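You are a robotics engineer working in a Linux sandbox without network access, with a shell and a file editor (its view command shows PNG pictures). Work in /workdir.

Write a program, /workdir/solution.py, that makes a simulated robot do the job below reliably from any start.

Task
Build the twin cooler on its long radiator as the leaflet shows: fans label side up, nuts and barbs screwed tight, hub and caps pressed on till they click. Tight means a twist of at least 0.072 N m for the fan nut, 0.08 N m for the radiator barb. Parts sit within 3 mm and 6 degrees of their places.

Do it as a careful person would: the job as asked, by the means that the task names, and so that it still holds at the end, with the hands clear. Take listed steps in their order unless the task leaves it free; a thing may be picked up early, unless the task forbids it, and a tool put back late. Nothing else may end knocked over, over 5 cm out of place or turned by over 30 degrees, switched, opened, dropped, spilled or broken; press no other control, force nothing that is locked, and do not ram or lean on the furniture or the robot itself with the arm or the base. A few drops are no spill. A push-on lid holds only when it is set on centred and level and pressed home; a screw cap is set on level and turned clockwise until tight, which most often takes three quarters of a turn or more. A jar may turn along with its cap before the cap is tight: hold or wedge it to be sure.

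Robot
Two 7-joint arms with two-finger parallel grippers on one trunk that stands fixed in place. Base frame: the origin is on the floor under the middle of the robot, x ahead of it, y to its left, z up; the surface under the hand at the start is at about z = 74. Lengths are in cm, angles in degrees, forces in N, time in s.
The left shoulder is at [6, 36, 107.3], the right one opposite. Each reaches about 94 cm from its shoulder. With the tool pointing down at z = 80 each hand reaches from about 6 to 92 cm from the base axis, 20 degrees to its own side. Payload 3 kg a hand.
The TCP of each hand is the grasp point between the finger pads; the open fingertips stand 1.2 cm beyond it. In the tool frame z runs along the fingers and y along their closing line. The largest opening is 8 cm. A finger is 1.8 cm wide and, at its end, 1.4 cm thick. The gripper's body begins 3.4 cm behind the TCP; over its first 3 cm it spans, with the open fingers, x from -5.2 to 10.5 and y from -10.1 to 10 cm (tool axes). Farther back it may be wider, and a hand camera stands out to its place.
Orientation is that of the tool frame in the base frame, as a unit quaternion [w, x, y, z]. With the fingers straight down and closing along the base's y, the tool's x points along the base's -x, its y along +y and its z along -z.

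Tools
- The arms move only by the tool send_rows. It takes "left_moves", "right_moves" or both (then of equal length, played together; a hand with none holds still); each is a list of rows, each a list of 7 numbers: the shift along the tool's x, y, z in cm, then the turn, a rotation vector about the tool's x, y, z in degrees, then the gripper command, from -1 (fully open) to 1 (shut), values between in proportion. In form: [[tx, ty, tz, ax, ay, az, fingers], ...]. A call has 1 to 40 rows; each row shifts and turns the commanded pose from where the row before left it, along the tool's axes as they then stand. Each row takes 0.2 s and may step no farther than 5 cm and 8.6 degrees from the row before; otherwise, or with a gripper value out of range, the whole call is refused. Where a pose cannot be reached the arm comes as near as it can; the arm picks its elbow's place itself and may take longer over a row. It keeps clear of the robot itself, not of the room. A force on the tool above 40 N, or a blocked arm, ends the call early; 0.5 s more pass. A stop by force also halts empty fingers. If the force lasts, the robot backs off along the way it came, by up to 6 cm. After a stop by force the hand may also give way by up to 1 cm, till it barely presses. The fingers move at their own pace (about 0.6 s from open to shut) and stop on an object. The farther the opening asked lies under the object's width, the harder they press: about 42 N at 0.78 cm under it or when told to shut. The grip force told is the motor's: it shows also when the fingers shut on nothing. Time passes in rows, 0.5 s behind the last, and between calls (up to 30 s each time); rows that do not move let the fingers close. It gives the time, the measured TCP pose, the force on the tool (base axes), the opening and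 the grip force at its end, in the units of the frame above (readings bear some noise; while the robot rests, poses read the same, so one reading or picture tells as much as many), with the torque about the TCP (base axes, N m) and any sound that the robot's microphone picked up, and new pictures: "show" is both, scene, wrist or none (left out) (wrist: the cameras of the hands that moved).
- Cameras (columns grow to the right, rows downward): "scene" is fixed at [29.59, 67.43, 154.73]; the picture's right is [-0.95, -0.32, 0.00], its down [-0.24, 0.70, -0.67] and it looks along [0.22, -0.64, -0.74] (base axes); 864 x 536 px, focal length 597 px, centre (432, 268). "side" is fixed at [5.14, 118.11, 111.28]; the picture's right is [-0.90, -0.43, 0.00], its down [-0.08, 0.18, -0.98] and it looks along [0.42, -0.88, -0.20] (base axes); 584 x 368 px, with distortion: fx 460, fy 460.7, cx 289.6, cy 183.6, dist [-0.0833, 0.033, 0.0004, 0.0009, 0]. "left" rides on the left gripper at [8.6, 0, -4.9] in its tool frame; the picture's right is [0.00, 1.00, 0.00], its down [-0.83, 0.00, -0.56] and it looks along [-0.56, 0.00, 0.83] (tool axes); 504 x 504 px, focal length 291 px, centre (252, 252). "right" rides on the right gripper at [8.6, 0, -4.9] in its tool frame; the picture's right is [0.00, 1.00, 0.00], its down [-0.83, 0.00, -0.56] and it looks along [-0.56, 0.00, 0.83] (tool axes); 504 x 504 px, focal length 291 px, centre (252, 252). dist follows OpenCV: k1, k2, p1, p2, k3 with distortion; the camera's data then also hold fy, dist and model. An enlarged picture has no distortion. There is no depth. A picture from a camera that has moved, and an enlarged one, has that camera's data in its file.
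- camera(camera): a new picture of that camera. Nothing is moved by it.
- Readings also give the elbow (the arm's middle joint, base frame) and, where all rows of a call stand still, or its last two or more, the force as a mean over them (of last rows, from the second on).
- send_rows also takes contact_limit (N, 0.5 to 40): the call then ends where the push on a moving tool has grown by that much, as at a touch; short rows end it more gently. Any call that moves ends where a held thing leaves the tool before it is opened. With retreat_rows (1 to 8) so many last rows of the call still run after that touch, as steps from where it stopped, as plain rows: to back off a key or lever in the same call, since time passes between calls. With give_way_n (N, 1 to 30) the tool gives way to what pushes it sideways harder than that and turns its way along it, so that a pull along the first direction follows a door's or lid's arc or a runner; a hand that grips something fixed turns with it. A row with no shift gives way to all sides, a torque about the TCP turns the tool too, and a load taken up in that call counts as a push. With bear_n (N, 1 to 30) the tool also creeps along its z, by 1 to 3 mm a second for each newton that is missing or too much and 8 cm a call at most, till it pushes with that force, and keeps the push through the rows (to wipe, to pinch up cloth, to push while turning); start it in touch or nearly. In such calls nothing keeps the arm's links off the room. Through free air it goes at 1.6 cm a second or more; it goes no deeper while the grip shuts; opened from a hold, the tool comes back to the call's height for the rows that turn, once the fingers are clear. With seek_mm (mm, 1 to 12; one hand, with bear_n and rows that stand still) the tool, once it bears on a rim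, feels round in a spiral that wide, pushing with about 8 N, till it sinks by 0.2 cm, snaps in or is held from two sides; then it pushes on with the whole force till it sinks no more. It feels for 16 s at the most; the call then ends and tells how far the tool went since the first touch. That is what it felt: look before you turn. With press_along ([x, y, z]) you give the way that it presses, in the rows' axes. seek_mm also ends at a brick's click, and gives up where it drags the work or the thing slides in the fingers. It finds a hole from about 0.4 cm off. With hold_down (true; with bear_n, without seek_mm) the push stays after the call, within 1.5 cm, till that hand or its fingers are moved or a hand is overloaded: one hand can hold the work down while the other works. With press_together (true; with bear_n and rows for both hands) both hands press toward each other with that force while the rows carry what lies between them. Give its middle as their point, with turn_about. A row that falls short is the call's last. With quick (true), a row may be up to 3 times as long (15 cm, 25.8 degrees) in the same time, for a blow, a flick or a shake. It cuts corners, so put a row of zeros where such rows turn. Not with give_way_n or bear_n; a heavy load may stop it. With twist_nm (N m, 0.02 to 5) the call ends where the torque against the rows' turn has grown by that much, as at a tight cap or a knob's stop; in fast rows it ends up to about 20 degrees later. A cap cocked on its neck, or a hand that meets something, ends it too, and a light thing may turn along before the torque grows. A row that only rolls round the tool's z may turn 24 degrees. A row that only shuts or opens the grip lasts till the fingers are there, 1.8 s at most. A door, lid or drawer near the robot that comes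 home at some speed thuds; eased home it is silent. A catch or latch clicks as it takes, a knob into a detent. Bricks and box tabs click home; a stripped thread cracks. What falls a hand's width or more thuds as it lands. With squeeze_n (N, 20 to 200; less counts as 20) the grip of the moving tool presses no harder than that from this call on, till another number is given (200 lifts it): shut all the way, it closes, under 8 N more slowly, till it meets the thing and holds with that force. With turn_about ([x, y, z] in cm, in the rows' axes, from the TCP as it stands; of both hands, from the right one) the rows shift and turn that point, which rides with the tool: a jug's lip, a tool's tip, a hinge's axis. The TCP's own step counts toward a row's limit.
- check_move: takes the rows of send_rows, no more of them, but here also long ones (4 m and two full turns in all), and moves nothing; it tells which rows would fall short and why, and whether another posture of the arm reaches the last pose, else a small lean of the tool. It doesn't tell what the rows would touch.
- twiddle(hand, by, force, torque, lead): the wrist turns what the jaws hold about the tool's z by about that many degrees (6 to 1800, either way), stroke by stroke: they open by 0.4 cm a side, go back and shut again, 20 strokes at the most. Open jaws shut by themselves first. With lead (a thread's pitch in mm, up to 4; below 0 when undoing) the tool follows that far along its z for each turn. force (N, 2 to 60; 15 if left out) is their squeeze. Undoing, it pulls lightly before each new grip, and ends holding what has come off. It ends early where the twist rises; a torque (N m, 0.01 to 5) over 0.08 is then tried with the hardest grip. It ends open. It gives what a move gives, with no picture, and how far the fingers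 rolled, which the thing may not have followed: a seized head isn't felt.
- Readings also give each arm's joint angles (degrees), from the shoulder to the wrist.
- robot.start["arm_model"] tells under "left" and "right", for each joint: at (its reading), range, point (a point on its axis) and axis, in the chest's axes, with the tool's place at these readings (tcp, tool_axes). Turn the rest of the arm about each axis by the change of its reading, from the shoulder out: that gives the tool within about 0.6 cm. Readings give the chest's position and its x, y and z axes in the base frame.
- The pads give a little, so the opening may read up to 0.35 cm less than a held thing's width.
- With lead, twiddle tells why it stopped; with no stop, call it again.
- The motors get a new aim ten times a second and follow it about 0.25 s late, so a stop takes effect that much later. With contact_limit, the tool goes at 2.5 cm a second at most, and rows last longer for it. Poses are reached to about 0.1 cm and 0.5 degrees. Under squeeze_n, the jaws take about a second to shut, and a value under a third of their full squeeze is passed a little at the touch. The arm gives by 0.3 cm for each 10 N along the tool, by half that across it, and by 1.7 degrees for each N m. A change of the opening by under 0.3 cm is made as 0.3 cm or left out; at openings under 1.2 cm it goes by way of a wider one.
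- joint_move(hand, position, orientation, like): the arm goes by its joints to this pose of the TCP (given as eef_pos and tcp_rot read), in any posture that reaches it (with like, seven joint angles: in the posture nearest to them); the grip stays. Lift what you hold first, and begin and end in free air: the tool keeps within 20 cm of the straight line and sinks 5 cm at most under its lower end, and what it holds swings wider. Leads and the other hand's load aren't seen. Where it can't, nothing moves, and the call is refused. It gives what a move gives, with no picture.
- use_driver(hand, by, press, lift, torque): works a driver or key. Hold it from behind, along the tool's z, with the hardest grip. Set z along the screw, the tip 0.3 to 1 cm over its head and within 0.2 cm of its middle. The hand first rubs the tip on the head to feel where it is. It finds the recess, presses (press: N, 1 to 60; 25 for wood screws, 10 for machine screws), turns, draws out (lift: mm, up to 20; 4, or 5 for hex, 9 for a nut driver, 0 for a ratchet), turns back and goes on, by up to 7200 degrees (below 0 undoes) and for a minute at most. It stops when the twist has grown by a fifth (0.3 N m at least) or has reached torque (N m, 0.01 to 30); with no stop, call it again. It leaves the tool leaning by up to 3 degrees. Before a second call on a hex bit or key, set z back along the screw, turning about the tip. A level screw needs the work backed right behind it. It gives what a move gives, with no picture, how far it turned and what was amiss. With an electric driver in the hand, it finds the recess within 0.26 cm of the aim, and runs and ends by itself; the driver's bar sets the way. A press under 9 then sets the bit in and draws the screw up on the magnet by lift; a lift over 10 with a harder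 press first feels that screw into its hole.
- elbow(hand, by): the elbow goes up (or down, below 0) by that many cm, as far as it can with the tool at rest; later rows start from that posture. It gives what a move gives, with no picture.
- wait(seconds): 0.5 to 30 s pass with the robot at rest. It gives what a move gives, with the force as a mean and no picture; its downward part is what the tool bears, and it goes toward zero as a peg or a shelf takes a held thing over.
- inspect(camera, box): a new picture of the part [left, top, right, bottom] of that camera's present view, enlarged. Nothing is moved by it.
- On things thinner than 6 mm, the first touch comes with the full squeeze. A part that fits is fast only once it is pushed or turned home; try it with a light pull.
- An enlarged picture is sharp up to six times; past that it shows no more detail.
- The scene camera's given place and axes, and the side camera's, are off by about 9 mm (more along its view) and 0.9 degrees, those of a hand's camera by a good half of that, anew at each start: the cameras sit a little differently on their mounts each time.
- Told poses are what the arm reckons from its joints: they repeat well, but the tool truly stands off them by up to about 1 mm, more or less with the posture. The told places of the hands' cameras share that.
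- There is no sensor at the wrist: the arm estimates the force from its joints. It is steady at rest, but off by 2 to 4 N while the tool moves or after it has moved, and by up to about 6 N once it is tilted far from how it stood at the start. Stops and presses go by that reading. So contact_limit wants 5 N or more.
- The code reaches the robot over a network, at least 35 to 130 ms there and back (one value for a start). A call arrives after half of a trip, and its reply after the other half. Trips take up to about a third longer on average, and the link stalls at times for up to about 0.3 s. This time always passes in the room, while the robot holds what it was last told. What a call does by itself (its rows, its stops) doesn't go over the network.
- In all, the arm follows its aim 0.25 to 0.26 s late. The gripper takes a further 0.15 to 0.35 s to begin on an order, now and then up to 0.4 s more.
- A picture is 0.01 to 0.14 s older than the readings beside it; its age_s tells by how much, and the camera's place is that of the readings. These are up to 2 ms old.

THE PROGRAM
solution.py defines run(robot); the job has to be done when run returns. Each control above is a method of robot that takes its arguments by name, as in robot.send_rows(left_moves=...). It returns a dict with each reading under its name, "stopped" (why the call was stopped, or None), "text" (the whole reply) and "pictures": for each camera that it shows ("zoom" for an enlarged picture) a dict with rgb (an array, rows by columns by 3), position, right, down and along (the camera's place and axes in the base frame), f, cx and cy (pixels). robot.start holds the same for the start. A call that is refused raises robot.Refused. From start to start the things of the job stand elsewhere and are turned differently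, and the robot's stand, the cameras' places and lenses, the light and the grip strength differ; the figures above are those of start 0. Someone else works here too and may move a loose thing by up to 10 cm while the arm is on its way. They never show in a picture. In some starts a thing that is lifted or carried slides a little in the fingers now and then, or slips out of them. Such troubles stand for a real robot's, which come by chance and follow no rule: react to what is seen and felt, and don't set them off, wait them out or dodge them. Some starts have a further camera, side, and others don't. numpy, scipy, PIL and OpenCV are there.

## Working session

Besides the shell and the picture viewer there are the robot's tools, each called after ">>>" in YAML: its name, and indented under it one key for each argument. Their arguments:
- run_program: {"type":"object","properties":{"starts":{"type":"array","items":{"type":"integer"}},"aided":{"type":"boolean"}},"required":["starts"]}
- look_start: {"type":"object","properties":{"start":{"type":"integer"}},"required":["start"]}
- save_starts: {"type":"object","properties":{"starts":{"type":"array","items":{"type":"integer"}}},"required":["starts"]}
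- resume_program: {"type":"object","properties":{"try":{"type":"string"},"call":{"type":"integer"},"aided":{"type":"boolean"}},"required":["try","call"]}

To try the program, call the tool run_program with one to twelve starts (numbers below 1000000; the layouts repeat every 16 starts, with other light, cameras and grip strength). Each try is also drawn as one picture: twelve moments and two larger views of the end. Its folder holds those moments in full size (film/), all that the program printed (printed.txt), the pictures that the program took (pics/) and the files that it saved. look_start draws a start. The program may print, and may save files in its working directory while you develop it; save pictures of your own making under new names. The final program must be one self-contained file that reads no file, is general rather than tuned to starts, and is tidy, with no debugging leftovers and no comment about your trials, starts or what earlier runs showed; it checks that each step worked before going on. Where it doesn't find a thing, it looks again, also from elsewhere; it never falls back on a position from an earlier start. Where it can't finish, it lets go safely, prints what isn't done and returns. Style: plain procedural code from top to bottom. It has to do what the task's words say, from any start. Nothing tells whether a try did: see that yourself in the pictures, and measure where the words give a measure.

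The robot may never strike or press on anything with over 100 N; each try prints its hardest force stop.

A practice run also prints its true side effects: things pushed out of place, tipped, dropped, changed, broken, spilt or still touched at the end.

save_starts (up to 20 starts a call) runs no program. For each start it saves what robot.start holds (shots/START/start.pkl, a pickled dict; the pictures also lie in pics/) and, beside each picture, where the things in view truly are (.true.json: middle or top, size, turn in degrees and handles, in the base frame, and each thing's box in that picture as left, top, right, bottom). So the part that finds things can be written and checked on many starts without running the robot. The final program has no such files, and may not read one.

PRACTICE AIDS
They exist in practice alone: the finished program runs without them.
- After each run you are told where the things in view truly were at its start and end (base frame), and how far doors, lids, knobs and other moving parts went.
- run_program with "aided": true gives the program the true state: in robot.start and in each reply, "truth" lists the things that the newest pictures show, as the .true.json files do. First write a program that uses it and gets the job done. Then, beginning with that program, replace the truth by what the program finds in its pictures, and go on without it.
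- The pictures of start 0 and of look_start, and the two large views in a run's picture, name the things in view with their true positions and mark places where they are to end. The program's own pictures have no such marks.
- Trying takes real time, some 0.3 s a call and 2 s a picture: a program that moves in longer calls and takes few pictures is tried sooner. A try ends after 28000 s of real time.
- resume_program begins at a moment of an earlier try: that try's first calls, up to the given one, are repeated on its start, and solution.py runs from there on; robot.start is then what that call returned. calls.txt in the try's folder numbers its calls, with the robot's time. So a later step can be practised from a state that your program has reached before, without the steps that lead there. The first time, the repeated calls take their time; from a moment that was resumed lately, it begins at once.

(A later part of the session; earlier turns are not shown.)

```bash
cd /workdir; cat src/c_*.py src/d_*.py
```

```text
# ---------------------------------------------------------------- fitting a shape to the edges in pictures

def solid(points, sign=0, paint=0):
    """A convex piece. sign: which way the picture's value steps outward over its outline, None for no outline.

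    Pieces of the same paint show no edge against each other."""
    hull = ConvexHull(points)
    return Record(points=hull.points[hull.vertices], planes=np.unique(hull.equations.round(4), axis=0),
                  sign=sign, paint=paint)


def hoop(radius, z, at=(0, 0), count=32):
    angles = np.linspace(0, 2 * np.pi, count, endpoint=False)
    return np.column_stack([at[0] + radius * np.cos(angles), at[1] + radius * np.sin(angles), np.full(count, z)])


def barrel(profile, at=(0, 0), count=32, **looks):
    """A turned piece from (radius, height) pairs."""
    return solid(np.vstack([hoop(radius, z, at, count) for radius, z in profile]), **looks)


def corners(xs, ys, zs):
    return np.array([(x, y, z) for x in xs for y in ys for z in zs], float)


def block(xs, ys, zs, rounding=0.0, **looks):
    """A box with all its edges rounded."""
    inner = [(low + rounding, high - rounding) for low, high in (xs, ys, zs)]
    bulges = unit(corners(*[(-1, 0, 1)] * 3)) * rounding
    return solid((corners(*inner)[:, None] + bulges).reshape(-1, 3), **looks)


def skin(piece, spacing):
    """Points spread over the surface of a convex piece."""
    points = [piece.points]
    for a, b, c in piece.points[ConvexHull(piece.points).simplices]:
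        count = int(max(length(np.array([a - b, b - c, c - a]))) / spacing) + 1
        u, v = np.nonzero(np.tri(count + 1)[::-1])
        points.append(a + np.outer(u, b - a) / count + np.outer(v, c - a) / count)
    points = np.vstack(points)
    return points[np.unique(np.round(points / (0.7 * spacing)), axis=0, return_index=True)[1]]


def line_mark(start, end, across, sign=0):
    """A straight edge on a surface; the picture's value steps by sign toward across."""
    return Record(points=np.array([start, end], float), across=np.array([across, across], float), sign=sign, girth=0)


def ring_mark(radius, z, at=(0, 0), sign=0):
    points = hoop(radius, z, at, 72)
    points = np.vstack([points, points[:1]])
    return Record(points=points, across=unit(points - [*at, z]), sign=sign, girth=0)


def wire(mark, girth):
    """The two sides of a round wire that runs along a mark."""
    return [Record(points=mark.points, across=side * mark.across, sign=0, girth=girth) for side in (1, -1)]


def shape(solids, marks=(), tone="light"):
    points = np.vstack([item.points for item in [*solids, *marks]])
    return Record(solids=solids, marks=marks, tone=tone, points=points, middle=(points.min(0) + points.max(0)) / 2)


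def toned(view, tone):
    """The picture as one value a pixel, and the level against which a step in it counts."""
    tones = vars(view).setdefault("tones", {})
    if tone not in tones:
        red, green, blue = cv2.split(cv2.GaussianBlur(view.rgb.astype(np.float32), (0, 0), 0.9))
        light = (red + green + blue) / 3
        value = {"light": light, "red": red - 1.12 * green, "yellow": red - 1.3 * blue}[tone]
        tones[tone] = value, cv2.GaussianBlur(light, (0, 0), 3) + 15
    return tones[tone]


def sample(image, pixels):
    pixels = pixels.astype(np.float32)
    grid = pixels.reshape(len(pixels), -1, 2)
    return cv2.remap(image, grid, None, cv2.INTER_LINEAR, borderMode=cv2.BORDER_REPLICATE).reshape(pixels.shape[:-1])


def first_hits(piece, eye, points):
    """How far along the sight lines to the points (1 at the point) they enter a piece."""
    gaps = piece.planes[:, :3] @ eye + piece.planes[:, 3]
    rates = (points - eye) @ piece.planes[:, :3].T
    reach = -gaps / np.where(np.abs(rates) < 1e-9, 1e-9, rates)
    enter = np.where(rates < 0, reach, 0).max(1)
    return np.where(enter < np.where(rates >= 0, reach, np.inf).min(1), enter, np.inf)


def spaced(view, frame, points, spacing):
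    """Evenly spaced spots on a line through points: segment numbers and shares of the segments."""
    pixels, depths = project(view, carry(frame, points))
    spans = np.where(np.minimum(depths[1:], depths[:-1]) > 1, length(np.diff(pixels, axis=0)), 0)
    ends = np.cumsum(spans)
    count = min(int(ends[-1] / spacing + 0.5), 400)
    along = (np.arange(count) + 0.5) * ends[-1] / max(count, 1)
    which = np.searchsorted(ends, along)
    share = 1 - (ends[which] - along) / np.maximum(spans[which], 1e-9)
    share = share * depths[which] / (share * depths[which] + (1 - share) * depths[which + 1])
    spots = points[which] + share[:, None] * (points[which + 1] - points[which])
    return spots, which, unit(pixels[which + 1] - pixels[which]) @ np.array([[0, -1], [1, 0]])


def outline(view, form, frame, screens=(), spacing=5.0):
    """The visible edges of a shape at a pose: points, pixels, normals and signs. screens: (pieces, pose) in the way."""
    camera = camera_of(view)
    spots, normals, signs, owners = [np.zeros((0, 3))], [np.zeros((0, 2))], [], []
    for number, piece in enumerate(form.solids):
        if piece.sign is not None:
            pixels, depths = project(view, carry(frame, piece.points))
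            ahead = np.flatnonzero(depths > 1)
            if len(ahead) > 3:
                order = ahead[cv2.convexHull(pixels[ahead].astype(np.float32), returnPoints=False)[:, 0]]
                found, _, outward = spaced(view, frame, piece.points[np.append(order, order[0])], spacing)
                spots.append(found)
                normals.append(outward)
                signs += [piece.sign] * len(found)
                owners += [number] * len(found)
    for mark in form.marks:
        found, which, across = spaced(view, frame, mark.points, spacing)
        step = project(view, carry(frame, found + 0.05 * mark.across[which]))[0] - project(view, carry(frame, found))[0]
        normals.append(across * np.where((across * step).sum(1) < 0, -1, 1)[:, None])
        spots.append(found + mark.girth * normals[-1] @ camera[:3, :2].T @ frame[:3, :3])
        signs += [mark.sign] * len(found)
        owners += [-1] * len(found)
    points, normals, signs, owners = carry(frame, np.vstack(spots)), np.vstack(normals), np.array(signs), np.array(owners)
    pixels, depths = project(view, points)
    keep = ((pixels > 4) & (pixels < view.rgb.shape[0] - 5)).all(1)
    beside = points + (normals @ camera[:3, :2].T) * (np.where(owners < 0, 0, 2.5) * depths / view.f)[:, None]
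    paints = np.array([piece.paint for piece in form.solids] + [-1])
    for group, (pieces, place) in enumerate([(form.solids, frame), *screens]):
        back = inverse(place)
        eye, local = carry(back, camera[:3, 3]), carry(back, beside)
        for number, piece in enumerate(pieces):
            box = project(view, carry(place, piece.points))[0]
            near = np.flatnonzero(keep & ((pixels > box.min(0) - 3) & (pixels < box.max(0) + 3)).all(1)
                                  & ((owners != number) | (group > 0)))
            if len(near):
                blends = (paints[owners[near]] == piece.paint) & (group == 0)
                keep[near] = first_hits(piece, eye, local[near]) >= np.where(blends, 1e9, 1 - 0.15 / depths[near])
    return Record(points=points[keep], pixels=pixels[keep], normals=normals[keep], signs=signs[keep],
                  depths=depths[keep], owners=owners[keep])


def firmness(steps):
    """Maps a relative step in the picture to 0..1, so that strong clutter does not outvote a faint edge."""
    steps = np.maximum(steps - 0.004, 0)
    return steps / (steps + 0.02)


def edges_near(view, tone, edge, reach):
    """For each point of an outline: the offsets of the best steps along its normal, and their firmness."""
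    value, level = toned(view, tone)
    offsets = np.arange(-reach - 2, reach + 3)
    along = edge.normals @ np.array([[0, 1], [-1, 0]])
    spots = (edge.pixels[:, None, None] + offsets[:, None, None] * edge.normals[:, None, None]
             + np.array([-2, 0, 2])[:, None] * along[:, None, None])
    profile = sample(value, spots).mean(2)
    steps = (profile[:, 2:] - profile[:, :-2]) / 2
    steps = np.where(edge.signs[:, None] == 0, np.abs(steps), steps * edge.signs[:, None])
    before, here, after = steps[:, :-2], steps[:, 1:-1], steps[:, 2:]
    strength = np.where((here >= before) & (here > after), here / sample(level, spots[:, 2:-2, 1]), 0)
    shift = np.clip(0.5 * (before - after) / np.minimum(before - 2 * here + after, -1e-6), -1, 1)
    best = np.argsort(-strength, axis=1)[:, :5]
    strength = np.take_along_axis(strength, best, 1)
    weights = firmness(strength) * np.sqrt(np.maximum(strength, 0) / np.maximum(strength[:, :1], 1e-6))
    return np.take_along_axis(offsets[2:-2] + shift, best, 1), weights


def refine(views, form, frame, spread, reach=0.3, screens=lambda view: (), prior=None):
    """Moves a pose till the shape's edges lie on those of the views. Returns it with a score from 0 to 1.

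    spread: how far the pose may be from the prior along and about the base axes.
    form is a shape, or a function that gives the shape for a view."""
    prior = frame if prior is None else prior
    stiffness = 1 / np.square(np.multiply(spread, [1, 1, 1] + [np.pi / 180] * 3))
    for width in (reach, reach / 2.5, reach / 6, 0):
        rows, offsets, weights, scales, shares = [], [], [], [], []
        for view in views:
            seen = form(view) if callable(form) else form
            edge = outline(view, seen, frame, screens(view))
            if len(edge.points) < 8:
                continue
            scale = view.f / edge.depths
            found = edges_near(view, seen.tone, edge, int(np.clip(width * np.median(scale), 4, 60)))
            inward = -(edge.normals * (edge.pixels - view.centre)).sum(1) / view.f
            pull = (np.column_stack([edge.normals, inward]) * scale[:, None]) @ camera_of(view)[:3, :3].T
            rows.append(np.hstack([pull, np.cross(edge.points - frame[:3, 3], pull)]))
            offsets.append(found[0])
            weights.append(found[1])
            scales.append(scale)
            shares.append(np.full(len(scale), min(1, 60 / len(scale))))
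        if not rows:
            return frame, 0.0
        rows, offsets, weights, scales, shares = (np.concatenate(v) for v in (rows, offsets, weights, scales, shares))
        drift = np.r_[frame[:3, 3] - prior[:3, 3], np.radians(turn_of(frame @ inverse(prior)))]
        change = np.zeros(6)
        for narrowing in (0.7, 0.7, 0.55, 0.45, 0.35, 0.3, 0.25):
            blur = np.maximum(width * narrowing * scales, 0.6 + 0.006 * scales)[:, None]
            match = weights * np.exp(-0.5 * np.square((offsets - (rows @ change)[:, None]) / blur))
            trust = match / (match.sum(1, keepdims=True) + 0.15) * (shares / np.square(0.3 + 0.25 * blur[:, 0]))[:, None]
            change = np.linalg.solve((rows.T * trust.sum(1)) @ rows + np.diag(stiffness),
                                     rows.T @ (trust * offsets).sum(1) - stiffness * drift)
        frame = pose(frame[:3, 3] + change[:3], np.degrees(change[3:])) @ pose(-frame[:3, 3]) @ frame
    return frame, float(np.average(match.max(1), weights=shares))


def search(view, form, frames, reach, screens=(), grain=0.06, level=True):
    """Slides each pose's outline over the picture; returns (score, pose) pairs, the best first.

    The poses shift level, or else across the line of sight. grain is the finest detail that counts."""
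    depth = project(view, carry(frames[0], form.middle))[1]
    shrink = min(1.0, depth / view.f / grain)
    value, base = (cv2.resize(image, None, fx=shrink, fy=shrink, interpolation=cv2.INTER_AREA)
                   for image in toned(view, form.tone))
    value = cv2.GaussianBlur(value, (0, 0), 0.8)
    radius = int(reach * view.f / depth * shrink) + 1
    down, right = (np.pad(steps / base, radius + 1) for steps in np.gradient(value))
    shifts = np.arange(-radius, radius + 1)
    results = []
    for frame in frames:
        edge = outline(view, form, frame, screens, spacing=2.5 / shrink)
        if len(edge.points) < 8:
            continue
        every = slice(None, None, len(edge.points) // 250 + 1)
        u, v = np.round((edge.pixels[every] + 0.5) * shrink + radius + 0.5).astype(int).T[:, :, None, None]
        nu, nv = edge.normals[every].astype(np.float32).T[:, :, None, None]
        du, dv = right[v + shifts[:, None], u + shifts], down[v + shifts[:, None], u + shifts]
        steps, signs = du * nu + dv * nv, edge.signs[every][:, None, None]
        steps = np.where(signs == 0, np.abs(steps), steps * signs) - np.abs(du * nv - dv * nu)
        scores = firmness(0.5 * steps).mean(0)
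        row, column = np.unravel_index(scores.argmax(), scores.shape)
        middle = edge.points.mean(0)
        pixel, distance = project(view, middle)
        pixel = pixel + np.array([shifts[column], shifts[row]]) / shrink
        there = on_level(view, pixel, middle[2]) if level else camera_of(view)[:3, 3] + ray(view, pixel) * distance
        results.append((float(scores.max()), pose(there - middle) @ frame))
    return sorted(results, key=lambda result: -result[0])


# ---------------------------------------------------------------- the parts, each with its origin under its middle

HOLES = [(x, y) for x in (-5.25, 5.25) for y in (-5.25, 5.25)]
OUTER_STUDS = [(x, y) for x in (-11.25, 11.25) for y in (-5.25, 5.25)]
INNER_STUDS = [(x, y) for x in (-0.75, 0.75) for y in (-5.25, 5.25)]
PORTS = [(14.4, y) for y in (-2.6, 2.6)]
PINS = [(-13.5, y) for y in (-2.7, 2.7)]
STUD_TOP, PORT_TOP, PIN_TOP = 7.33, 3.67, 3.8
DIAGONALS = (45, 135, 225, 315)
FAN_RINGS = ((5.685, 2.5, 1), (1.995, 2.45, -1), (1.487, 2.545, 1), (1.117, 2.545, -1), (0.92, 2.545, 1))


def radiator_shape(body=1, tubes=False):
    solids = [block(xs, (-6, 6), (0.04, 3), 0.39, sign=body) for xs in ((12.2, 15.8), (-14.6, -12.2))]
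    solids += [block((-12.2, 12.2), ys, (0, 2.98), 0.05, sign=body) for ys in ((4.7, 6), (-6, -4.7))]
    solids += [block((-12.2, 12.2), (-5, 5), (0.3, 2.6), sign=None)]
    for paint, at in enumerate(OUTER_STUDS + INNER_STUDS, 1):
        solids += [barrel([(0.175, 3), (0.175, 6.5)], at, 16, paint=paint),
                   barrel([(0.2, 6.5), (0.2, 7.23), (0.1, STUD_TOP)], at, 16, paint=paint)]
    solids += [barrel([(1.03, 3), (1.03, PORT_TOP)], at, paint=9) for at in PORTS]
    solids += [barrel([(0.175, 3), (0.175, 3.65), (0.09, PIN_TOP)], at, 16, paint=10) for at in PINS]
    sides = [(0.09 + 0.94 * tube + 0.104 * side, side) for tube in range(-4, 5) for side in (-1, 1) if tubes]
    return shape(solids, [line_mark((-11.8, y, 2.81), (11.8, y, 2.81), (0, side, 0), -1) for y, side in sides])


def plate(height):
    return solid(np.vstack([hoop(0.73, z, np.sign(at) * 5.215) for at in HOLES for z in (0, height)]))


def spoke(angle, inner, outer, z, aside=0.0, sign=0):
    across = heading(angle + 90) * (1 if aside >= 0 else -1)
    return line_mark(*[heading(angle) * radius + across * abs(aside) + UP * z for radius in (inner, outer)], across, sign)


def shroud_shape():
    return shape([plate(1.0)], [ring_mark(0.25, 1.0, at, 1) for at in HOLES] + [ring_mark(5.7, 1.0)])


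def fan_shape():
    return shape([plate(2.5)], [ring_mark(0.21, 2.5, at, 1) for at in HOLES]
                 + [ring_mark(radius, z, sign=sign) for radius, z, sign in FAN_RINGS]
                 + [spoke(angle, 2.3, 5.3, 2.49, aside, -1) for angle in DIAGONALS for aside in (-0.2, 0.2)])


def guard_shape():
    marks = [side for radius in (2.2, 3.055, 3.91, 4.765, 5.615) for side in wire(ring_mark(radius, 0.4), 0.082)]
    marks += [side for angle in DIAGONALS for side in wire(spoke(angle, 1.5, 6.7, 0.21), 0.07)]
    return shape([barrel([(1.39, 0.2), (1.39, 1.35), (1.25, 1.5)], sign=1)]
                 + [barrel([(0.57, 0), (0.57, 0.15)], at, paint=1) for at in HOLES],
                 marks + [ring_mark(0.26, 0.15, at) for at in HOLES])


def barb_shape():
    return shape([barrel([(0.65, 0), (0.65, 0.45)], paint=1),
                  barrel([(0.95, 0.45), (1.0, 0.5), (1.0, 1.48), (0.95, 1.53)], paint=2),
                  barrel([(0.6, 1.53), (0.6, 1.95)], paint=3),
                  barrel([(0.675, 1.95), (0.6, 2.35)], paint=3),
                  barrel([(0.675, 2.35), (0.56, 2.85)], paint=3)], [ring_mark(0.45, 2.85, sign=1)])


def hub_shape():
    return shape([block((-0.79, 0.79), (-2.19, 2.19), (0, 1.98), 0.1, sign=-1)]
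                 + [barrel([(0.59, 0), (0.59, 0.38)], (0, y), sign=-1) for y in (-2.7, 2.7)], tone="yellow")


def nut_shape():
    return shape([barrel([(0.59, 0), (0.59, 0.5)], sign=1),
                  barrel([(0.85, 0.5), (0.9, 0.55), (0.9, 1.55), (0.85, 1.6)], sign=1)], [ring_mark(0.27, 1.6)])


def cap_shape():
    return shape([barrel([(0.555, 0), (0.595, 0.04), (0.595, 1.3), (0.39, 1.5)], sign=-1)], tone="red")


def part_kind(name, form, count, height, radius, period, more=(), cover=None, **measures):
    """radius: half its width, as it lies on its side. period: the turn after which it looks the same, 0 if round.

    more: pieces that take up room but hide nothing. cover: the pieces that hide things, if not its own.
    span: its width where it is gripped, and waist: the height of that place. foot: how far above its base the
    finger tips stay when it is fitted, and heel: when it is stood up. face: the height of its holes' upper rims.
    least: the score from which a fit counts as a sighting."""
    bulk = [*form.solids, *more]
    hull = solid(np.vstack([piece.points for piece in bulk]))
    return Record(name=name, form=form, count=count, height=height, radius=radius, period=period, bulk=bulk,
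                  hull=hull.points, skin=skin(hull, 1.2), cover=cover or form.solids, **measures)


def shroud_walls():
    """The shroud's ring as twelve convex pieces."""
    walls = []
    for first in range(0, 360, 30):
        rays = np.array([heading(first + turn) for turn in (0, 15, 30)])
        rim = np.vstack([5.65 * rays[::2], 6.0 * rays / np.abs(rays).max(1, keepdims=True)])
        walls.append(solid(np.vstack([rim, rim + UP])))
    return walls


RADIATOR = part_kind("radiator", radiator_shape(), 1, 3.0, 6.0, 360)
TUBED_RADIATOR, FITTINGS = radiator_shape(tubes=True), radiator_shape(body=None)
BARB = part_kind("barb", barb_shape(), 2, 2.85, 1.0, 0, span=2.0, waist=1.0, foot=0.55, heel=0.35, least=0.25)
HUB = part_kind("hub", hub_shape(), 1, 2.0, 0.8, 180, span=1.6, waist=1.2, foot=0.5, heel=0.55, least=0.4)
SHROUD = part_kind("shroud", shroud_shape(), 2, 1.0, 6.0, 90, cover=shroud_walls(), span=0.25, foot=0.15, face=1.0,
                   least=0.4)
FAN = part_kind("fan", fan_shape(), 2, 2.5, 6.0, 90, span=4.0, foot=1.5, face=2.5, least=0.4)
GUARD = part_kind("guard", guard_shape(), 2, 1.5, 6.0, 90, [barrel([(5.7, 0.3), (5.7, 0.49)])], span=2.8, foot=0.62,
                  face=0.15, least=0.3)
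NUT = part_kind("nut", nut_shape(), 4, 1.6, 0.9, 0, span=1.8, waist=1.05, foot=0.6, heel=0.3, least=0.4)
CAP = part_kind("cap", cap_shape(), 4, 1.5, 0.6, 0, span=1.2, waist=0.7, foot=0.58, heel=0.25, least=0.4)

# How each kind shows from high up: its look, the height of that, and the rings round its middle that have it or lack it.
SIGNS = {"fan": ("blue", 1.8, [(2.2, 5.4, 1.5), (6.2, 7, -1)]), "shroud": ("grey", 1.0, [(4.4, 5.2, -1), (5.7, 6.05, 1)]),
         "guard": ("dark", 1.3, [(0, 1.3, 1), (1.8, 3, -1)]), "hub": ("yellow", 1.2, [(0, 1.1, 1), (3.4, 4, -1)]),
         "cap": ("red", 0.7, [(0, 0.6, 1), (1.4, 1.8, -0.5)]), "nut": ("dark", 1.0, [(0, 0.8, 1), (1.5, 2, -1)]),
         "barb": ("glitter", 1.2, [(0, 1.1, 1.5), (2.2, 2.8, -1)])}

SLOPE = pose(turn=(0, -58, 0))


def leaflet_shape():
    """The leaning board with its ruled lines, and the foot behind it."""
    lines = [((1.6, y, 0), (27.9, y, 0), (0, 1, 0)) for y in (-20.3, 0, 20.3)]
    lines += [((10.3, y, 0), (27.9, y, 0), (0, 1, 0)) for y in (-10.15, 10.15)]
    lines += [((x, -20.3, 0), (x, 20.3, 0), (1, 0, 0)) for x in (1.6, 10.3, 19.1, 27.9)]
    board = carry(SLOPE, corners((0.3, 31.2), (-21, 21), (0,)))
    return shape([solid(np.vstack([board, board * [1, 1, 0]]), sign=None)],
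                 [side for line in lines for side in wire(line_mark(*carry(SLOPE, line)), 0.15)])


def strip_shape(cups):
    return shape([block((-14.5, 14.5), (-1.8, 1.8), (0, 0.4), sign=-1)]
                 + [barrel([(0.18, 0.4), (0.18, 0.95)], (x, 0), 8, sign=None) for x in (-9.3, -5.1, -0.9, 3.3)]
                 + [barrel([(1.1, 0.4), (1.1, 1.15)], (x, 0), 16, sign=None) for x in cups], tone="yellow")


LEAFLET = leaflet_shape()
STRIPS = strip_shape(cups=()), strip_shape(cups=(8.0, 12.5))
WALL = block((-40, 90), (-20, -2.2), (0, 90))
UNSEEN = block((50, 120), (-90, 80), (TABLE, TABLE + 28))

PAD_EDGES = (((0.682, 0.1, 1.169), (0.692, 0.88, 1.18), (0, 0, 1)),
             ((0.867, 0.94, 0.85), (0.875, 0.936, -0.42), (0, 1, 0)),
             ((0.75, 0.798, -0.526), (-0.8, 0.796, -0.528), (0, 1, 0)),
             ((-0.896, 0.1, -0.468), (-0.908, 0.72, -0.479), (-1, 0, 0)))


def pads_shape(view):
    """The dark pads' edges in the tool's axes, from the camera's drawn place."""
    marks = []
    for mirror in np.array([(1, 1, 1), (1, -1, 1)]):
        for *ends, across in PAD_EDGES:
            ends = (np.array(ends) + [0, view.opening / 2, 0]) * mirror - DRAWN_MOUNT[:3, 3]
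            marks.append(line_mark(*ends, across * mirror, 1))
    return shape([], marks)


def finger_pieces(width):
    """The pads and fingers in the tool frame."""
    pieces = []
    for side in (-1, 1):
        def section(half, inner, outer, z):
            return corners((-half, half), (side * (width / 2 + inner), side * (width / 2 + outer)), (z,))
        pieces.append(solid(np.vstack([section(0.93, -0.03, 1.45, -0.53), section(0.93, -0.03, 1.45, 1.0),
                                       section(0.75, -0.03, 1.45, 1.22)]), sign=None))
        pieces.append(solid(np.vstack([section(0.95, 0.75, 1.6, -0.5), section(1.1, 1.6, 2.7, -2.3)]), sign=None))
        pieces.append(solid(np.vstack([section(1.1, 1.4, 2.7, -2.3), section(1.15, -0.1, 2.7, -4.0)]), sign=None))
    return pieces
```

```bash
cd /workdir; cat src/e_*.py src/f_*.py
```

```text
# ---------------------------------------------------------------- reach and clearance

CELL = 0.2
CRUISE = TABLE + 9.2
PARKING = {"left": (27, 48, 112, 30, 0, 0), "right": (29, -37, 112, 0, 0, 0)}
GRID_ORIGIN, GRID_SIZE = np.array([-20.0, -110.0]), (750, 1000)


FINGER_POINTS = np.vstack([skin(piece, 0.3) for piece in finger_pieces(0.2)])
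BODY_POINTS = np.vstack([skin(piece, 1.0) for piece in (
    solid(np.vstack([corners((-2.0, 2.0), (-10.2, 10.2), (-3.4,)), corners((-2.9, 2.9), (-10.3, 10.3), (-6, -11))])),
    block((-5.2, -2.5), (-4, 4), (-8.2, -4.4)),
    solid([(x, y, z) for x, z in ((9.4, -4.8), (10.7, -6.8), (7.3, -6.2), (8.6, -8.5), (2, -11), (2, -8)) for y in (-2.3, 2.3)]),
    block((-3.5, 3.5), (-9, 9), (-16, -11)),
    barrel([(4.5, -10.7), (5.0, -16), (5.5, -26)], count=16))])
BALL = unit(corners(*[(-1, -0.4, 0.4, 1)] * 3))


def arm_chain(hand, angles):
    """For rows of joint angles: the joints' points and axes, and the tool's poses."""
    model = job.arms[hand].model
    turn, shift, points, axes = Rotation.identity(len(angles)), np.zeros((len(angles), 3)), [], []
    for point, axis, change in zip(model.point, model.axis, np.radians(angles - model.at).T):
        points.append(turn.apply(point) + shift)
        axes.append(turn.apply(unit(axis)))
        joint = Rotation.from_rotvec(axes[-1] * change[:, None])
        turn, shift = joint * turn, joint.apply(shift - points[-1]) + points[-1]
    tools = np.tile(np.eye(4), (len(angles), 1, 1))
    tools[:, :3, :3], tools[:, :3, 3] = turn.as_matrix() @ model.tool_axes.T, turn.apply(model.tcp) + shift + job.chest
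    return np.stack(points, 1) + job.chest, np.stack(axes, 1), tools


def shoulder(hand):
    return job.arms[hand].model.point[0] + job.chest


def middle_yaw(hand, point):
    """The yaw at which the last joint is in the middle of its range."""
    return bearing((np.asarray(point)[..., :2] - shoulder(hand)[:2]).T) + (-45 if hand == "left" else 45)


def unwound(hand, stance):
    stance = np.array(stance, float)
    middle = middle_yaw(hand, stance)
    stance[..., 3] = middle + wrap(stance[..., 3] - middle)
    return stance


def elbow_limit():
    """The least y at which an elbow keeps off the wall."""
    return -39.0 if job.corner is None else job.corner[1, 3] + 14.2


def postures(hand, stances):
    """How awkward some stances are (infinite if out of reach), and their joint angles.

    The elbow is straight up, or swung in as far as the wall needs."""
    model, side = job.arms[hand].model, -1 if hand == "left" else 1
    goals, swing = tool_pose(stances), middle_yaw(hand, stances) - 45 * side
    angles, cramped = np.tile([0.0, 10, 0, 110, 0, 60, 0], (len(stances), 1)), np.zeros(len(stances), bool)
    angles[:, 0], angles[:, 6] = side * swing, side * (swing - stances[:, 3])
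    low, high = (model.range + [7, -7]).T
    low[2:4], high[2:4] = (-70, 42), (70, 171)
    for step in range(20):
        points, axes, tools = arm_chain(hand, angles)
        intrusion = elbow_limit() - points[:, 3, 1]
        cramped = intrusion > 0 if step == 10 else cramped
        if step > 10 and not cramped.any():
            break
        turns = Rotation.from_matrix(goals[:, :3, :3] @ tools[:, :3, :3].transpose(0, 2, 1)).as_rotvec()
        miss = np.column_stack([(goals - tools)[:, :3, 3] / 30, turns, np.where(cramped, intrusion / 10, -np.radians(angles[:, 2]))])
        swivel = np.where(cramped[:, None], np.cross(axes, points[:, 3, None] - points)[..., 1] * (np.arange(7) < 3) / 10, np.eye(7)[2])
        rates = np.dstack([np.cross(axes, tools[:, None, :3, 3] - points) / 30, axes, swivel])
        change = np.linalg.solve(rates @ rates.transpose(0, 2, 1) + 0.003 * np.eye(7), rates @ miss[..., None])[..., 0]
        angles = np.clip(angles + np.clip(np.degrees(change), -30, 30), low, high)
    costs = np.maximum(0, 1 - np.minimum(angles - low, high - angles) / 25)[:, [1, 3, 4, 5, 6]].sum(1)
    costs += np.maximum(0, 1 - np.abs(angles[:, 5]) / 25) + np.abs(angles[:, [2, 4]]).sum(1) / 120
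    return np.where(length(miss * [1, 1, 1, 1, 1, 1, 0.1]) < 0.004, costs, np.inf), angles


def place_of(part):
    return job.radiator @ part.seat if part.seat is not None else part.frame


def cells(points):
    index = np.round((points[..., :2] - GRID_ORIGIN) / CELL).astype(int)
    return np.clip(index[..., 0], 0, GRID_SIZE[0] - 1), np.clip(index[..., 1], 0, GRID_SIZE[1] - 1)


def pile(heights, piece, frame):
    """Raises a height map to the top of a convex piece."""
    points = carry(frame, piece.points)
    rows, columns = cells(points)
    mask = np.zeros((np.ptp(rows) + 1, np.ptp(columns) + 1), np.uint8)
    cv2.fillConvexPoly(mask, cv2.convexHull(np.column_stack([columns - columns.min(), rows - rows.min()]).astype(np.int32)), 1)
    index = np.argwhere(mask) + [rows.min(), columns.min()]
    planes = piece.planes @ inverse(frame)
    planes = planes[planes[:, 2] > 0.2]
    tops = -((index * CELL + GRID_ORIGIN) @ planes[:, :2].T + planes[:, 3]) / planes[:, 2]
    heights[tuple(index.T)] = np.maximum(heights[tuple(index.T)], tops.min(1, initial=points[:, 2].max()))


def widened(heights, by):
    size = 2 * round(by / CELL) + 1
    return cv2.dilate(heights, cv2.getStructuringElement(cv2.MORPH_ELLIPSE, (size, size)))


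def ground(but=None):
    """The heights of all that is known to stand on the table, as they are and with two margins round them."""
    heights = np.full(GRID_SIZE, TABLE, np.float32)
    things = [(RADIATOR.bulk, job.radiator)] + [(part.kind.bulk, place_of(part)) for part in job.parts if part is not but]
    for pieces, frame in things + job.fixtures:
        for piece in pieces if frame is not None else ():
            pile(heights, piece, frame)
    return Record(bare=heights, near=widened(heights, 0.2), wide=widened(heights, 0.8))


def headroom(heights, frames, points):
    """For each pose, the least height of its points over a height map."""
    points = points @ frames[:, :3, :3].transpose(0, 2, 1) + frames[:, None, :3, 3]
    return (points[..., 2] - heights[cells(points)]).min(1)


def spread_fingers(width):
    """The fingers' points at an opening, or at each of some openings."""
    return FINGER_POINTS + np.sign(FINGER_POINTS) * [0, 1, 0] * (np.asarray(width)[..., None, None] / 2 - 0.1)


def hand_clear(frames, width, floor, gap, load=None):
    """Which of some tool poses keep the hand off all things.

    gap: the least height of the fingers, and of the load (points in the tool frame), over what is under them."""
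    widths, chosen = np.broadcast_to(width, len(frames)), np.arange(len(frames))
    tests = [lambda some: headroom(floor.wide, frames[some], BODY_POINTS[::16]) > 0.35,
             lambda some: headroom(floor.near, frames[some], spread_fingers(widths[some])) > gap,
             lambda some: headroom(floor.wide, frames[some], BODY_POINTS) > 0.35]
    if load is not None:
        tests.append(lambda some: headroom(floor.wide, frames[some], load) > gap)
    for test in tests:
        chosen = np.concatenate([some[test(some)] for some in np.array_split(chosen, len(chosen) // 100 + 1)])
    return np.isin(np.arange(len(frames)), chosen)


def forearm_clear(hand, angles, floor):
    """Which of some postures keep the forearm, which bulges to its left at the wrist, off all things."""
    points, axes, _ = arm_chain(hand, angles)
    line = points[:, 4, None] + np.array([0, 0.25, 0.5, 1])[:, None] * (points[:, 3] - points[:, 4])[:, None]
    bulge = line[:, :2] + 6 * np.sign(job.arms[hand].model.axis[5, 1]) * axes[:, 5, None]
    rim = (np.hstack([line, bulge])[:, :, None] + 7 * BALL).reshape(len(angles), -1, 3)
    return (rim[..., 2] > floor.wide[cells(rim)]).all(1)


def strain(hand, stances, width, floor, gap=0.02):
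    """How awkward each stance is; infinite where it is out of reach, by the other arm, or the arm would touch something."""
    stances = np.asarray(stances, float).reshape(-1, 6)
    frames, costs = tool_pose(stances), np.full(len(stances), np.inf)
    ends = frames[:, None, :3, 3] - np.array([0, 18])[:, None] * frames[:, None, :3, 2]
    across = length((ends - shoulder(other_hand(hand)))[..., :2]).min(1)
    chosen = np.flatnonzero((length(stances[:, :3] - shoulder(hand)) < 100) & (across > 38))
    chosen = chosen[hand_clear(frames[chosen], np.broadcast_to(width, len(stances))[chosen], floor, gap)]
    if len(chosen):
        awkward, angles = postures(hand, stances[chosen])
        costs[chosen] = np.where(forearm_clear(hand, angles, floor), awkward + np.maximum(0, 48 - across[chosen]) / 8, np.inf)
    return costs


def load_of(hand):
    part = job.arms[hand].held
    return None if part is None else carry(part.grip, part.kind.skin)


def outer_points(hand):
    """Points on the hand and its load, in the tool frame."""
    return np.vstack([BODY_POINTS, *spread_fingers([0.2, 8])] + ([] if job.arms[hand].held is None else [load_of(hand)]))


def cruising(hand, stance, height=CRUISE):
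    """The stance, raised till the hand and its load are above a height."""
    return raised(stance, max(0, height - stance[2] - (outer_points(hand) @ tool_pose(stance)[2, :3]).min()))


def routes(hand, goal):
    """Lists of stances between which the arm may swing to get over a goal, the plainest first."""
    start = job.arms[hand].stance
    for heights in ((0.3, 2, 4, 7), (11, 17, 24, 29)):
        ends = [(cruising(hand, start, CRUISE + height), cruising(hand, goal, CRUISE + height)) for height in heights]
        yield from ([up, over] for up, over in ends)
        yield from ([up, raised((up + over) / 2, 2), over] for up, over in ends)
        for up, over in ends:
            for x in (50, 40):
                pivot = np.array([x, np.clip((start[1] + goal[1]) / 2, -25, 25), max(up[2], over[2], 92), 0, 0, 0])
                yield [up, pivot + start * [0, 0, 0, 1, 0.5, 0], pivot + goal * [0, 0, 0, 1, 0.5, 0], over]


def swings_clear(hand, angles, width, floor):
    """Whether the arm, going evenly from posture to posture, keeps high over the table and off all things."""
    way = np.vstack([np.linspace(first, last, int(np.abs(last - first).max() / 2) + 2) for first, last in zip(angles, angles[1:])])
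    points, _, tools = arm_chain(hand, way)
    lowest = (tools[:, 2, :3] @ outer_points(hand).T).min(1) + tools[:, 2, 3]
    return lowest.min() > CRUISE - 0.2 and points[:, 3, 1].min() > min(elbow_limit() - 1, points[0, 3, 1] - 0.2) \
        and hand_clear(tools, width, floor, 0.6, load_of(hand)).all() and forearm_clear(hand, way, floor).all()


def swing(hand, stance, angles):
    """Moves the arm by its joints. Tells whether the robot took the call."""
    arm = job.arms[hand]
    x, y, z, w = Rotation.from_matrix(tool_pose(stance)[:3, :3]).as_quat().tolist()
    try:
        reply = call("joint_move", hand=hand, position=stance[:3].tolist(), orientation=[w, x, y, z], like=angles.tolist())
    except job.robot.Refused as refusal:
        trace("REFUSED", hand, stance, angles, str(refusal)[:200])
        return False
    arm.stance, arm.command = stance, tool_pose(stance)
    if np.abs(joints_now(hand) - angles).max() > 6:
        trace("posture off", joints_now(hand) - angles, angles)
    arrive(hand, reply)
    settle(hand, reply)
    return True


def travel(hand, goal, width=None):
    """Takes the hand through free air to a stance, once the other one is out of the way."""
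    if not job.arms[other_hand(hand)].parked:
        park(other_hand(hand))
    job.arms[hand].parked = False
    go_round(hand, goal, width)


def go_round(hand, goal, width):
    """Rises straight up, swings over the goal, high enough for wherever the radiator may be, and sinks straight down."""
    arm, floor = job.arms[hand], ground()
    for route in routes(hand, goal):
        costs, angles = postures(hand, unwound(hand, route))
        rise = route[0][2] > arm.stance[2] + 0.01
        angles[0] = angles[0] if rise and np.isfinite(costs[0]) else joints_now(hand)
        if np.isfinite(costs[1 - rise:]).all() and swings_clear(hand, angles, max(opening(hand), width or 0), floor):
            if rise:
                glide(hand, route[0], width=width)
            if all(swing(hand, unwound(hand, stance), posture) for stance, posture in zip(route[1:], angles[1:])):
                break
    else:
        raise Setback(f"there is no free way for the {hand} hand")
    goal, low = unwound(hand, goal), cruising(hand, goal)[2] > goal[2] + 0.01
    if arm.stance[2] > goal[2] + 0.01 or (width is not None and arm.fingers != 1 - width / 4):
        glide(hand, goal, width=width, **({"contact_limit": 12} if low else {}))


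def glide(hand, *stances, **options):
    """A move through what should be free air."""
    settle(hand, move(hand, *stances, **options))


def settle(hand, reply):
    """Checks a move through free air. What it missed its aim by is allowed for in the next one."""
    arm = job.arms[hand]
    check_hold(hand)
    if not reply["arrived"]:
        job.stale = job.stale or bool(reply["stopped"])
        raise Setback(f"the {hand} hand was stopped on its way")
    miss = inverse(arm.command) @ tool_now(hand)
    arm.command = arm.command @ pose(0.4 * miss[:3, 3], 0.4 * turn_of(miss))


def check_hold(hand):
    arm = job.arms[hand]
    if arm.held is not None and opening(hand) < max(0.06, arm.held_width - 0.55):
        name, arm.held, job.stale = arm.held.kind.name, None, True
        raise Setback(f"the {name} slipped out")


def park(hand):
    go_round(hand, np.array(PARKING[hand], float), None)
    job.arms[hand].parked = True


# ---------------------------------------------------------------- the survey from high up

PLAN, PLAN_SIZE = flat(15, -85, TABLE), (450, 750)
STATIONS = {"left": ((46, 24, 34), (76, 24, 18), (58, -2, 28)), "right": ((44, -40, 34), (76, -40, 18), (58, -20, 28))}
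QUARTERS = ([0, 0, 270, 270], [234, 0, 504, 270], [0, 170, 270, 440], [234, 170, 504, 440])


def onto(view, image, frame, size, cell=CELL):
    """An image of a view as it lies on the x-y plane of a frame; rows run along y and columns along x."""
    lens = np.array([[view.f, 0, view.centre[0]], [0, view.f, view.centre[1]], [0, 0, 1]])
    mapping = lens @ (inverse(camera_of(view)) @ frame)[:3, [0, 1, 3]] * [cell, cell, 1]
    return cv2.warpPerspective(image, mapping, size, flags=cv2.INTER_LINEAR | cv2.WARP_INVERSE_MAP)


def blot(view, pieces, frame):
    """Marks where some pieces hide the table in a view."""
    free = vars(view).setdefault("free", np.ones(view.rgb.shape[:2], np.float32))
    for piece in pieces:
        pixels, depths = project(view, carry(frame, piece.points))
        if (depths > 1).sum() > 3:
            rim = cv2.convexHull(np.clip(pixels[depths > 1], -20000, 20000).astype(np.int32))
            cv2.fillConvexPoly(free, rim, 0)
            cv2.polylines(free, [rim], True, 0, 5)


def cue(view, name):
    """How much each pixel of a survey picture has of some look, from 0 to 1."""
    colour = cv2.GaussianBlur(view.rgb.astype(np.float32), (0, 0), 1.0) + 4
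    span = int(view.f / 42 * (16 if name in ("black", "blue") else 4.5))
    paper = cv2.blur(cv2.morphologyEx(colour, cv2.MORPH_CLOSE, np.ones((span, span))), (span // 2, span // 2))
    red, green, blue = cv2.split(colour / paper)
    light, dark = (red + green + blue) / 3, 1 - np.maximum(red, blue)
    value = {"black": 5 * (dark - 0.45), "dark": 3 * (dark - 0.3), "grey": 4 * (0.92 - light),
             "red": 3 * (1 - 1.6 * green / red), "blue": 4 * (1 - 1.4 * red / blue),
             "yellow": 7 * (green - blue - 0.24), "wood": 8 * (red - blue - 0.12),
             "glitter": 12 * np.abs(light - cv2.GaussianBlur(light, (0, 0), 3)) - 0.2}
    return np.clip(value[name], 0, 1)


def mosaic(views, images, height):
    """The mean of some images of the views over the plan, taken at a height above the table."""
    total, weight = np.zeros(PLAN_SIZE[::-1], np.float32), 1e-3
    for view, image in zip(views, images):
        frame = pose(UP * height) @ PLAN
        total += onto(view, image * view.free, frame, PLAN_SIZE)
        weight += onto(view, view.free, frame, PLAN_SIZE)
    return total / weight


def plan_points():
    columns, rows = np.meshgrid(*map(np.arange, PLAN_SIZE))
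    return carry(PLAN, np.dstack([columns, rows, 0 * rows]) * CELL)


def on_table(points, margin):
    return (carry(inverse(job.corner), points)[..., :2] > margin).all(-1)


def peaks(response, apart, count, least):
    """The highest spots of a map over the plan, as (value, point) pairs."""
    points, found = plan_points(), []
    response = response * on_table(points, 0.3)
    while len(found) < count and response.max() > least:
        found.append((float(response.max()), points[np.unravel_index(response.argmax(), response.shape)]))
        response[length(points - found[-1][1]) < apart] = 0
    return found


def ring_filter(image, bands):
    """The weighted sum of an image's means over some rings (inner radius, outer radius, weight) round each cell."""
    half = int(bands[-1][1] / CELL) + 1
    radii = np.hypot(*np.mgrid[-half:half + 1, -half:half + 1]) * CELL
    rings = [(radii >= inner) & (radii <= outer) for inner, outer, _ in bands]
    return cv2.filter2D(image, -1, sum(ring * band[2] / ring.sum() for ring, band in zip(rings, bands)))


def best_views(views, points, count=3):
    """The views that show most of some points, the steepest first."""
    def merit(view):
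        seen = sample(np.pad(view.free, 1), project(view, points)[0][None] + 1).mean()
        return seen + 0.3 * unit(camera_of(view)[:3, 3] - points.mean(0))[2] if seen > 0.15 else 0
    return [view for view in sorted(views, key=merit, reverse=True)[:count] if merit(view)]


def fit_from_afar(views, form, guesses, reach, tries=3, count=3):
    """The score and pose of a shape that lies near one of some level poses."""
    views = best_views(views, carry(guesses[0], form.points[::max(1, len(form.points) // 200)]), count)
    if not views:
        return 0.0, guesses[0]
    found = search(views[0], form, guesses, reach, fingers_in(views[0]), 0.08 + length(np.ptp(form.points, axis=0)) / 200)
    return best_of(refine(views, form, frame, [0.5, 0.5, 0.03, 0.05, 0.05, 3], 0.4, fingers_in)[::-1] for _, frame in found[:tries])


def find_corner(views):
    """The pose of the table's front right corner."""
    slopes = []
    for view in views:
        plan, free = (onto(view, image, PLAN, PLAN_SIZE) for image in (toned(view, "light")[0], view.free))
        inside = cv2.erode(free, np.ones((7, 7))) > 0.99
        slopes.append([firmness(step) * inside for step in np.gradient(np.log(cv2.GaussianBlur(plan, (0, 0), 1) + 10))] + [inside])
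    sideways, ahead, seen = np.sum(slopes, 0, dtype=np.float32)
    x, y = job.radiator[:2, 3]
    fits = []
    for yaw in np.arange(-6, 6.1, 0.5):
        turn = flat(x, y, TABLE, yaw)

        def along(slope, points):
            return sample(slope / (seen + 1e-3), carry(inverse(PLAN) @ turn, points)[..., :2] / CELL).mean(1)
        fronts, rights = np.arange(-48, -12, 0.1), np.arange(-70, -32, 0.1)
        front = along(ahead, corners(fronts, range(-35, 45), (0,)).reshape(len(fronts), -1, 3))
        right = along(sideways, corners(range(-20, 30), rights, (0,)).reshape(-1, len(rights), 3).swapaxes(0, 1))
        fits.append((front.max() + 0.5 * right.max(), turn @ flat(fronts[front.argmax()], rights[right.argmax()], 0)))
    trace("corner", best_of(fits)[0], six(best_of(fits)[1]))
    return best_of(fits)[1]


def first_sight_of_radiator(views):
    """The score and pose of the bare radiator, the largest black thing on the table."""
    black = (mosaic(views, [cue(view, "black") for view in views], 2.2) > 0.5).astype(np.uint8)
    black = cv2.morphologyEx(cv2.morphologyEx(black, cv2.MORPH_CLOSE, np.ones((7, 7))), cv2.MORPH_OPEN, np.ones((15, 15)))
    fits = []
    for contour in cv2.findContours(black, cv2.RETR_EXTERNAL, cv2.CHAIN_APPROX_SIMPLE)[0]:
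        middle, sides, angle = cv2.minAreaRect(contour)
        if 8 < min(sides) * CELL < 18 and 22 < max(sides) * CELL < 40:
            rough = flat(*carry(PLAN, np.array([*middle, 0]) * CELL), angle + 90 * (sides[0] < sides[1]))
            near = best_views(views, carry(rough, RADIATOR.form.points), 8)
            for guess in [rough @ flat(0, 0, 0, flip) @ flat(x, 0, 0) for flip in (0, 180) for x in (-2, -1, 0, 1)]:
                frame, score = refine(near, RADIATOR.form, guess, [1, 1, 0.03, 0.05, 0.05, 3], 1.2, fingers_in)
                fits.append((score + agreement(near, FITTINGS, frame, fingers_in), frame))
    trace("radiator fits", np.array([fit[0] for fit in fits]))
    return best_of(fits)


def find_leaflet(views):
    """The pose of the leaflet: the leaning plane behind the radiator on which the views' print agrees."""
    prints = []
    for view in views:
        light = np.log(cv2.GaussianBlur(toned(view, "light")[0], (0, 0), 1.2) + 10)
        prints.append(np.tanh(25 * np.gradient(light, axis=1)) * cv2.erode(view.free, np.ones((11, 11))))
    fits = []
    for yaw in range(-27, 28, 3):
        for back in np.arange(4, 34, 0.6):
            foot = flat(*job.radiator[:3, 3], yaw) @ flat(back, 0, 0)
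            layers = np.array([onto(view, image, foot @ SLOPE @ pose((3, -45, 0)), (50, 180), 0.5)
                               for view, image in zip(views, prints)])
            match = np.convolve((layers.sum(0) ** 2 - (layers ** 2).sum(0)).sum(1), np.ones(79), "same")
            fits.append((match.max(), foot @ flat(0, match.argmax() * 0.5 - 45, 0)))
    foot = best_of(fits)[1]
    fits = [refine(views, LEAFLET, foot @ flat(0, aside, 0), [0.5, 0.5, 0.05, 0.1, 0.1, 1.5], 0.8, fingers_in)[::-1]
            for aside in np.arange(-6, 6.1, 1.0)]
    trace("leaflet", best_of(fits)[0], six(foot), six(best_of(fits)[1]))
    return best_of(fits)[1]


def find_strips(views):
    """The wooden strips, as (shape, pose) pairs."""
    wood = mosaic(views, [cue(view, "wood") for view in views], 0.4) * on_table(plan_points(), 0.5).astype(np.float32)
    response = cv2.blur(wood, (135, 15)) - 0.8 * cv2.blur(wood, (135, 45))
    strips = []
    for _, point in peaks(response, 30, 2, 0.1):
        guesses = [flat(*point, bearing(job.corner[:3, 0]) + yaw) for yaw in range(-4, 5)]
        form = STRIPS[int(point[1] < job.radiator[1, 3])]
        score, frame = fit_from_afar(views, form, guesses, 3, 2, 6)
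        trace("strip", score, six(frame))
        strips.append((form, frame))
    return strips


def find_parts(views, kind, count):
    """Up to count loose parts of a kind."""
    name, height, bands = SIGNS[kind.name]
    vacant = on_table(plan_points(), 0.6) & (ground().near[cells(plan_points())] < TABLE + 0.45)
    response = ring_filter(mosaic(views, [cue(view, name) for view in views], height) * vacant, bands)
    found = []
    for strength, point in peaks(response, 1.6 * kind.radius + 0.4, count + 3, 0.12):
        score, frame = fit_from_afar(views, kind.form, resting(kind, point), 0.6 + kind.radius / 5)
        trace("  cand", kind.name, point[:2], strength, score, lean(frame))
        if score > 0.6 * kind.least and score * strength > 0.25 * kind.least:
            misses = sum(other is kind and length((point - spot)[:2]) < 1.5 for other, spot in job.misses)
            found.append((score * strength * 0.4 ** misses, frame))
    found.sort(key=lambda fit: -fit[0])
    return [Record(kind=kind, frame=set_level(kind, frame)[0], seat=None, grip=None, sure=False) for _, frame in found[:count]]


def take_stock(views):
    """Replaces the loose parts by those that the views show."""
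    job.parts = [part for part in job.parts if part.seat is not None or any(arm.held is part for arm in job.arms.values())]
    known = [(RADIATOR.bulk, job.radiator)] + [(part.kind.bulk, place_of(part)) for part in job.parts if part.seat is not None]
    known += [([piece for piece in pieces if piece.sign is None], frame) for pieces, frame in job.fixtures]
    for kind in (FAN, SHROUD, GUARD, HUB, CAP, NUT, BARB):
        for view in views:
            for pieces, frame in known:
                blot(view, pieces, frame)
        missing = kind.count - sum(part.kind is kind for part in job.parts)
        found = find_parts(views, kind, missing) if missing else []
        job.parts += found
        known = [(kind.cover if kind is SHROUD else kind.bulk, part.frame) for part in found]


def size_up_room(views, ahead):
    """Finds the radiator and all that is fixed: the table's corner, the wall beside it, the leaflet and the strips."""
    score, frame = first_sight_of_radiator(views)
    if score < 0.45:
        raise Setback("the radiator was not found")
    job.radiator = frame
    leaflet = find_leaflet(ahead)
    for view in views:
        blot(view, LEAFLET.solids, leaflet)
    job.corner = find_corner(views)
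    job.fixtures = [([WALL], job.corner), (LEAFLET.solids, leaflet)] + [(form.solids, frame) for form, frame in find_strips(views)]


def sweep(first=False):
    """Pictures of the whole table from high up, and the first time some that look ahead."""
    views, ahead = [], []
    for hand in sorted(HANDS, key=lambda hand: job.arms[hand].parked):
        arm = job.arms[hand]
        for x, y, tilt in STATIONS[hand]:
            travel(hand, aimed(hand, np.array([x, y, TABLE]), 42, 0, tilt), 8)
            views += [view_from(hand, call("inspect", camera=hand, box=box)["pictures"]["zoom"]) for box in QUARTERS]
            arm.calibrated = arm.calibrated or calibrate(hand)
        for y in (y + 10, y - 8) if first else ():
            travel(hand, np.array([40, y, 113, 0, -6, 0.0]), 8)
            ahead.append(look(hand))
    for view in views + ahead:
        blot(view, finger_pieces(view.opening), view.tool)
    keep_log(views, ahead)
    return views, ahead


def survey():
    """Looks over the whole table and notes where everything is."""
    first = job.radiator is None
    views, ahead = sweep(first)
    if first:
        size_up_room(views, ahead)
    else:
        find_radiator()
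    take_stock(views)
    job.stale = False
```

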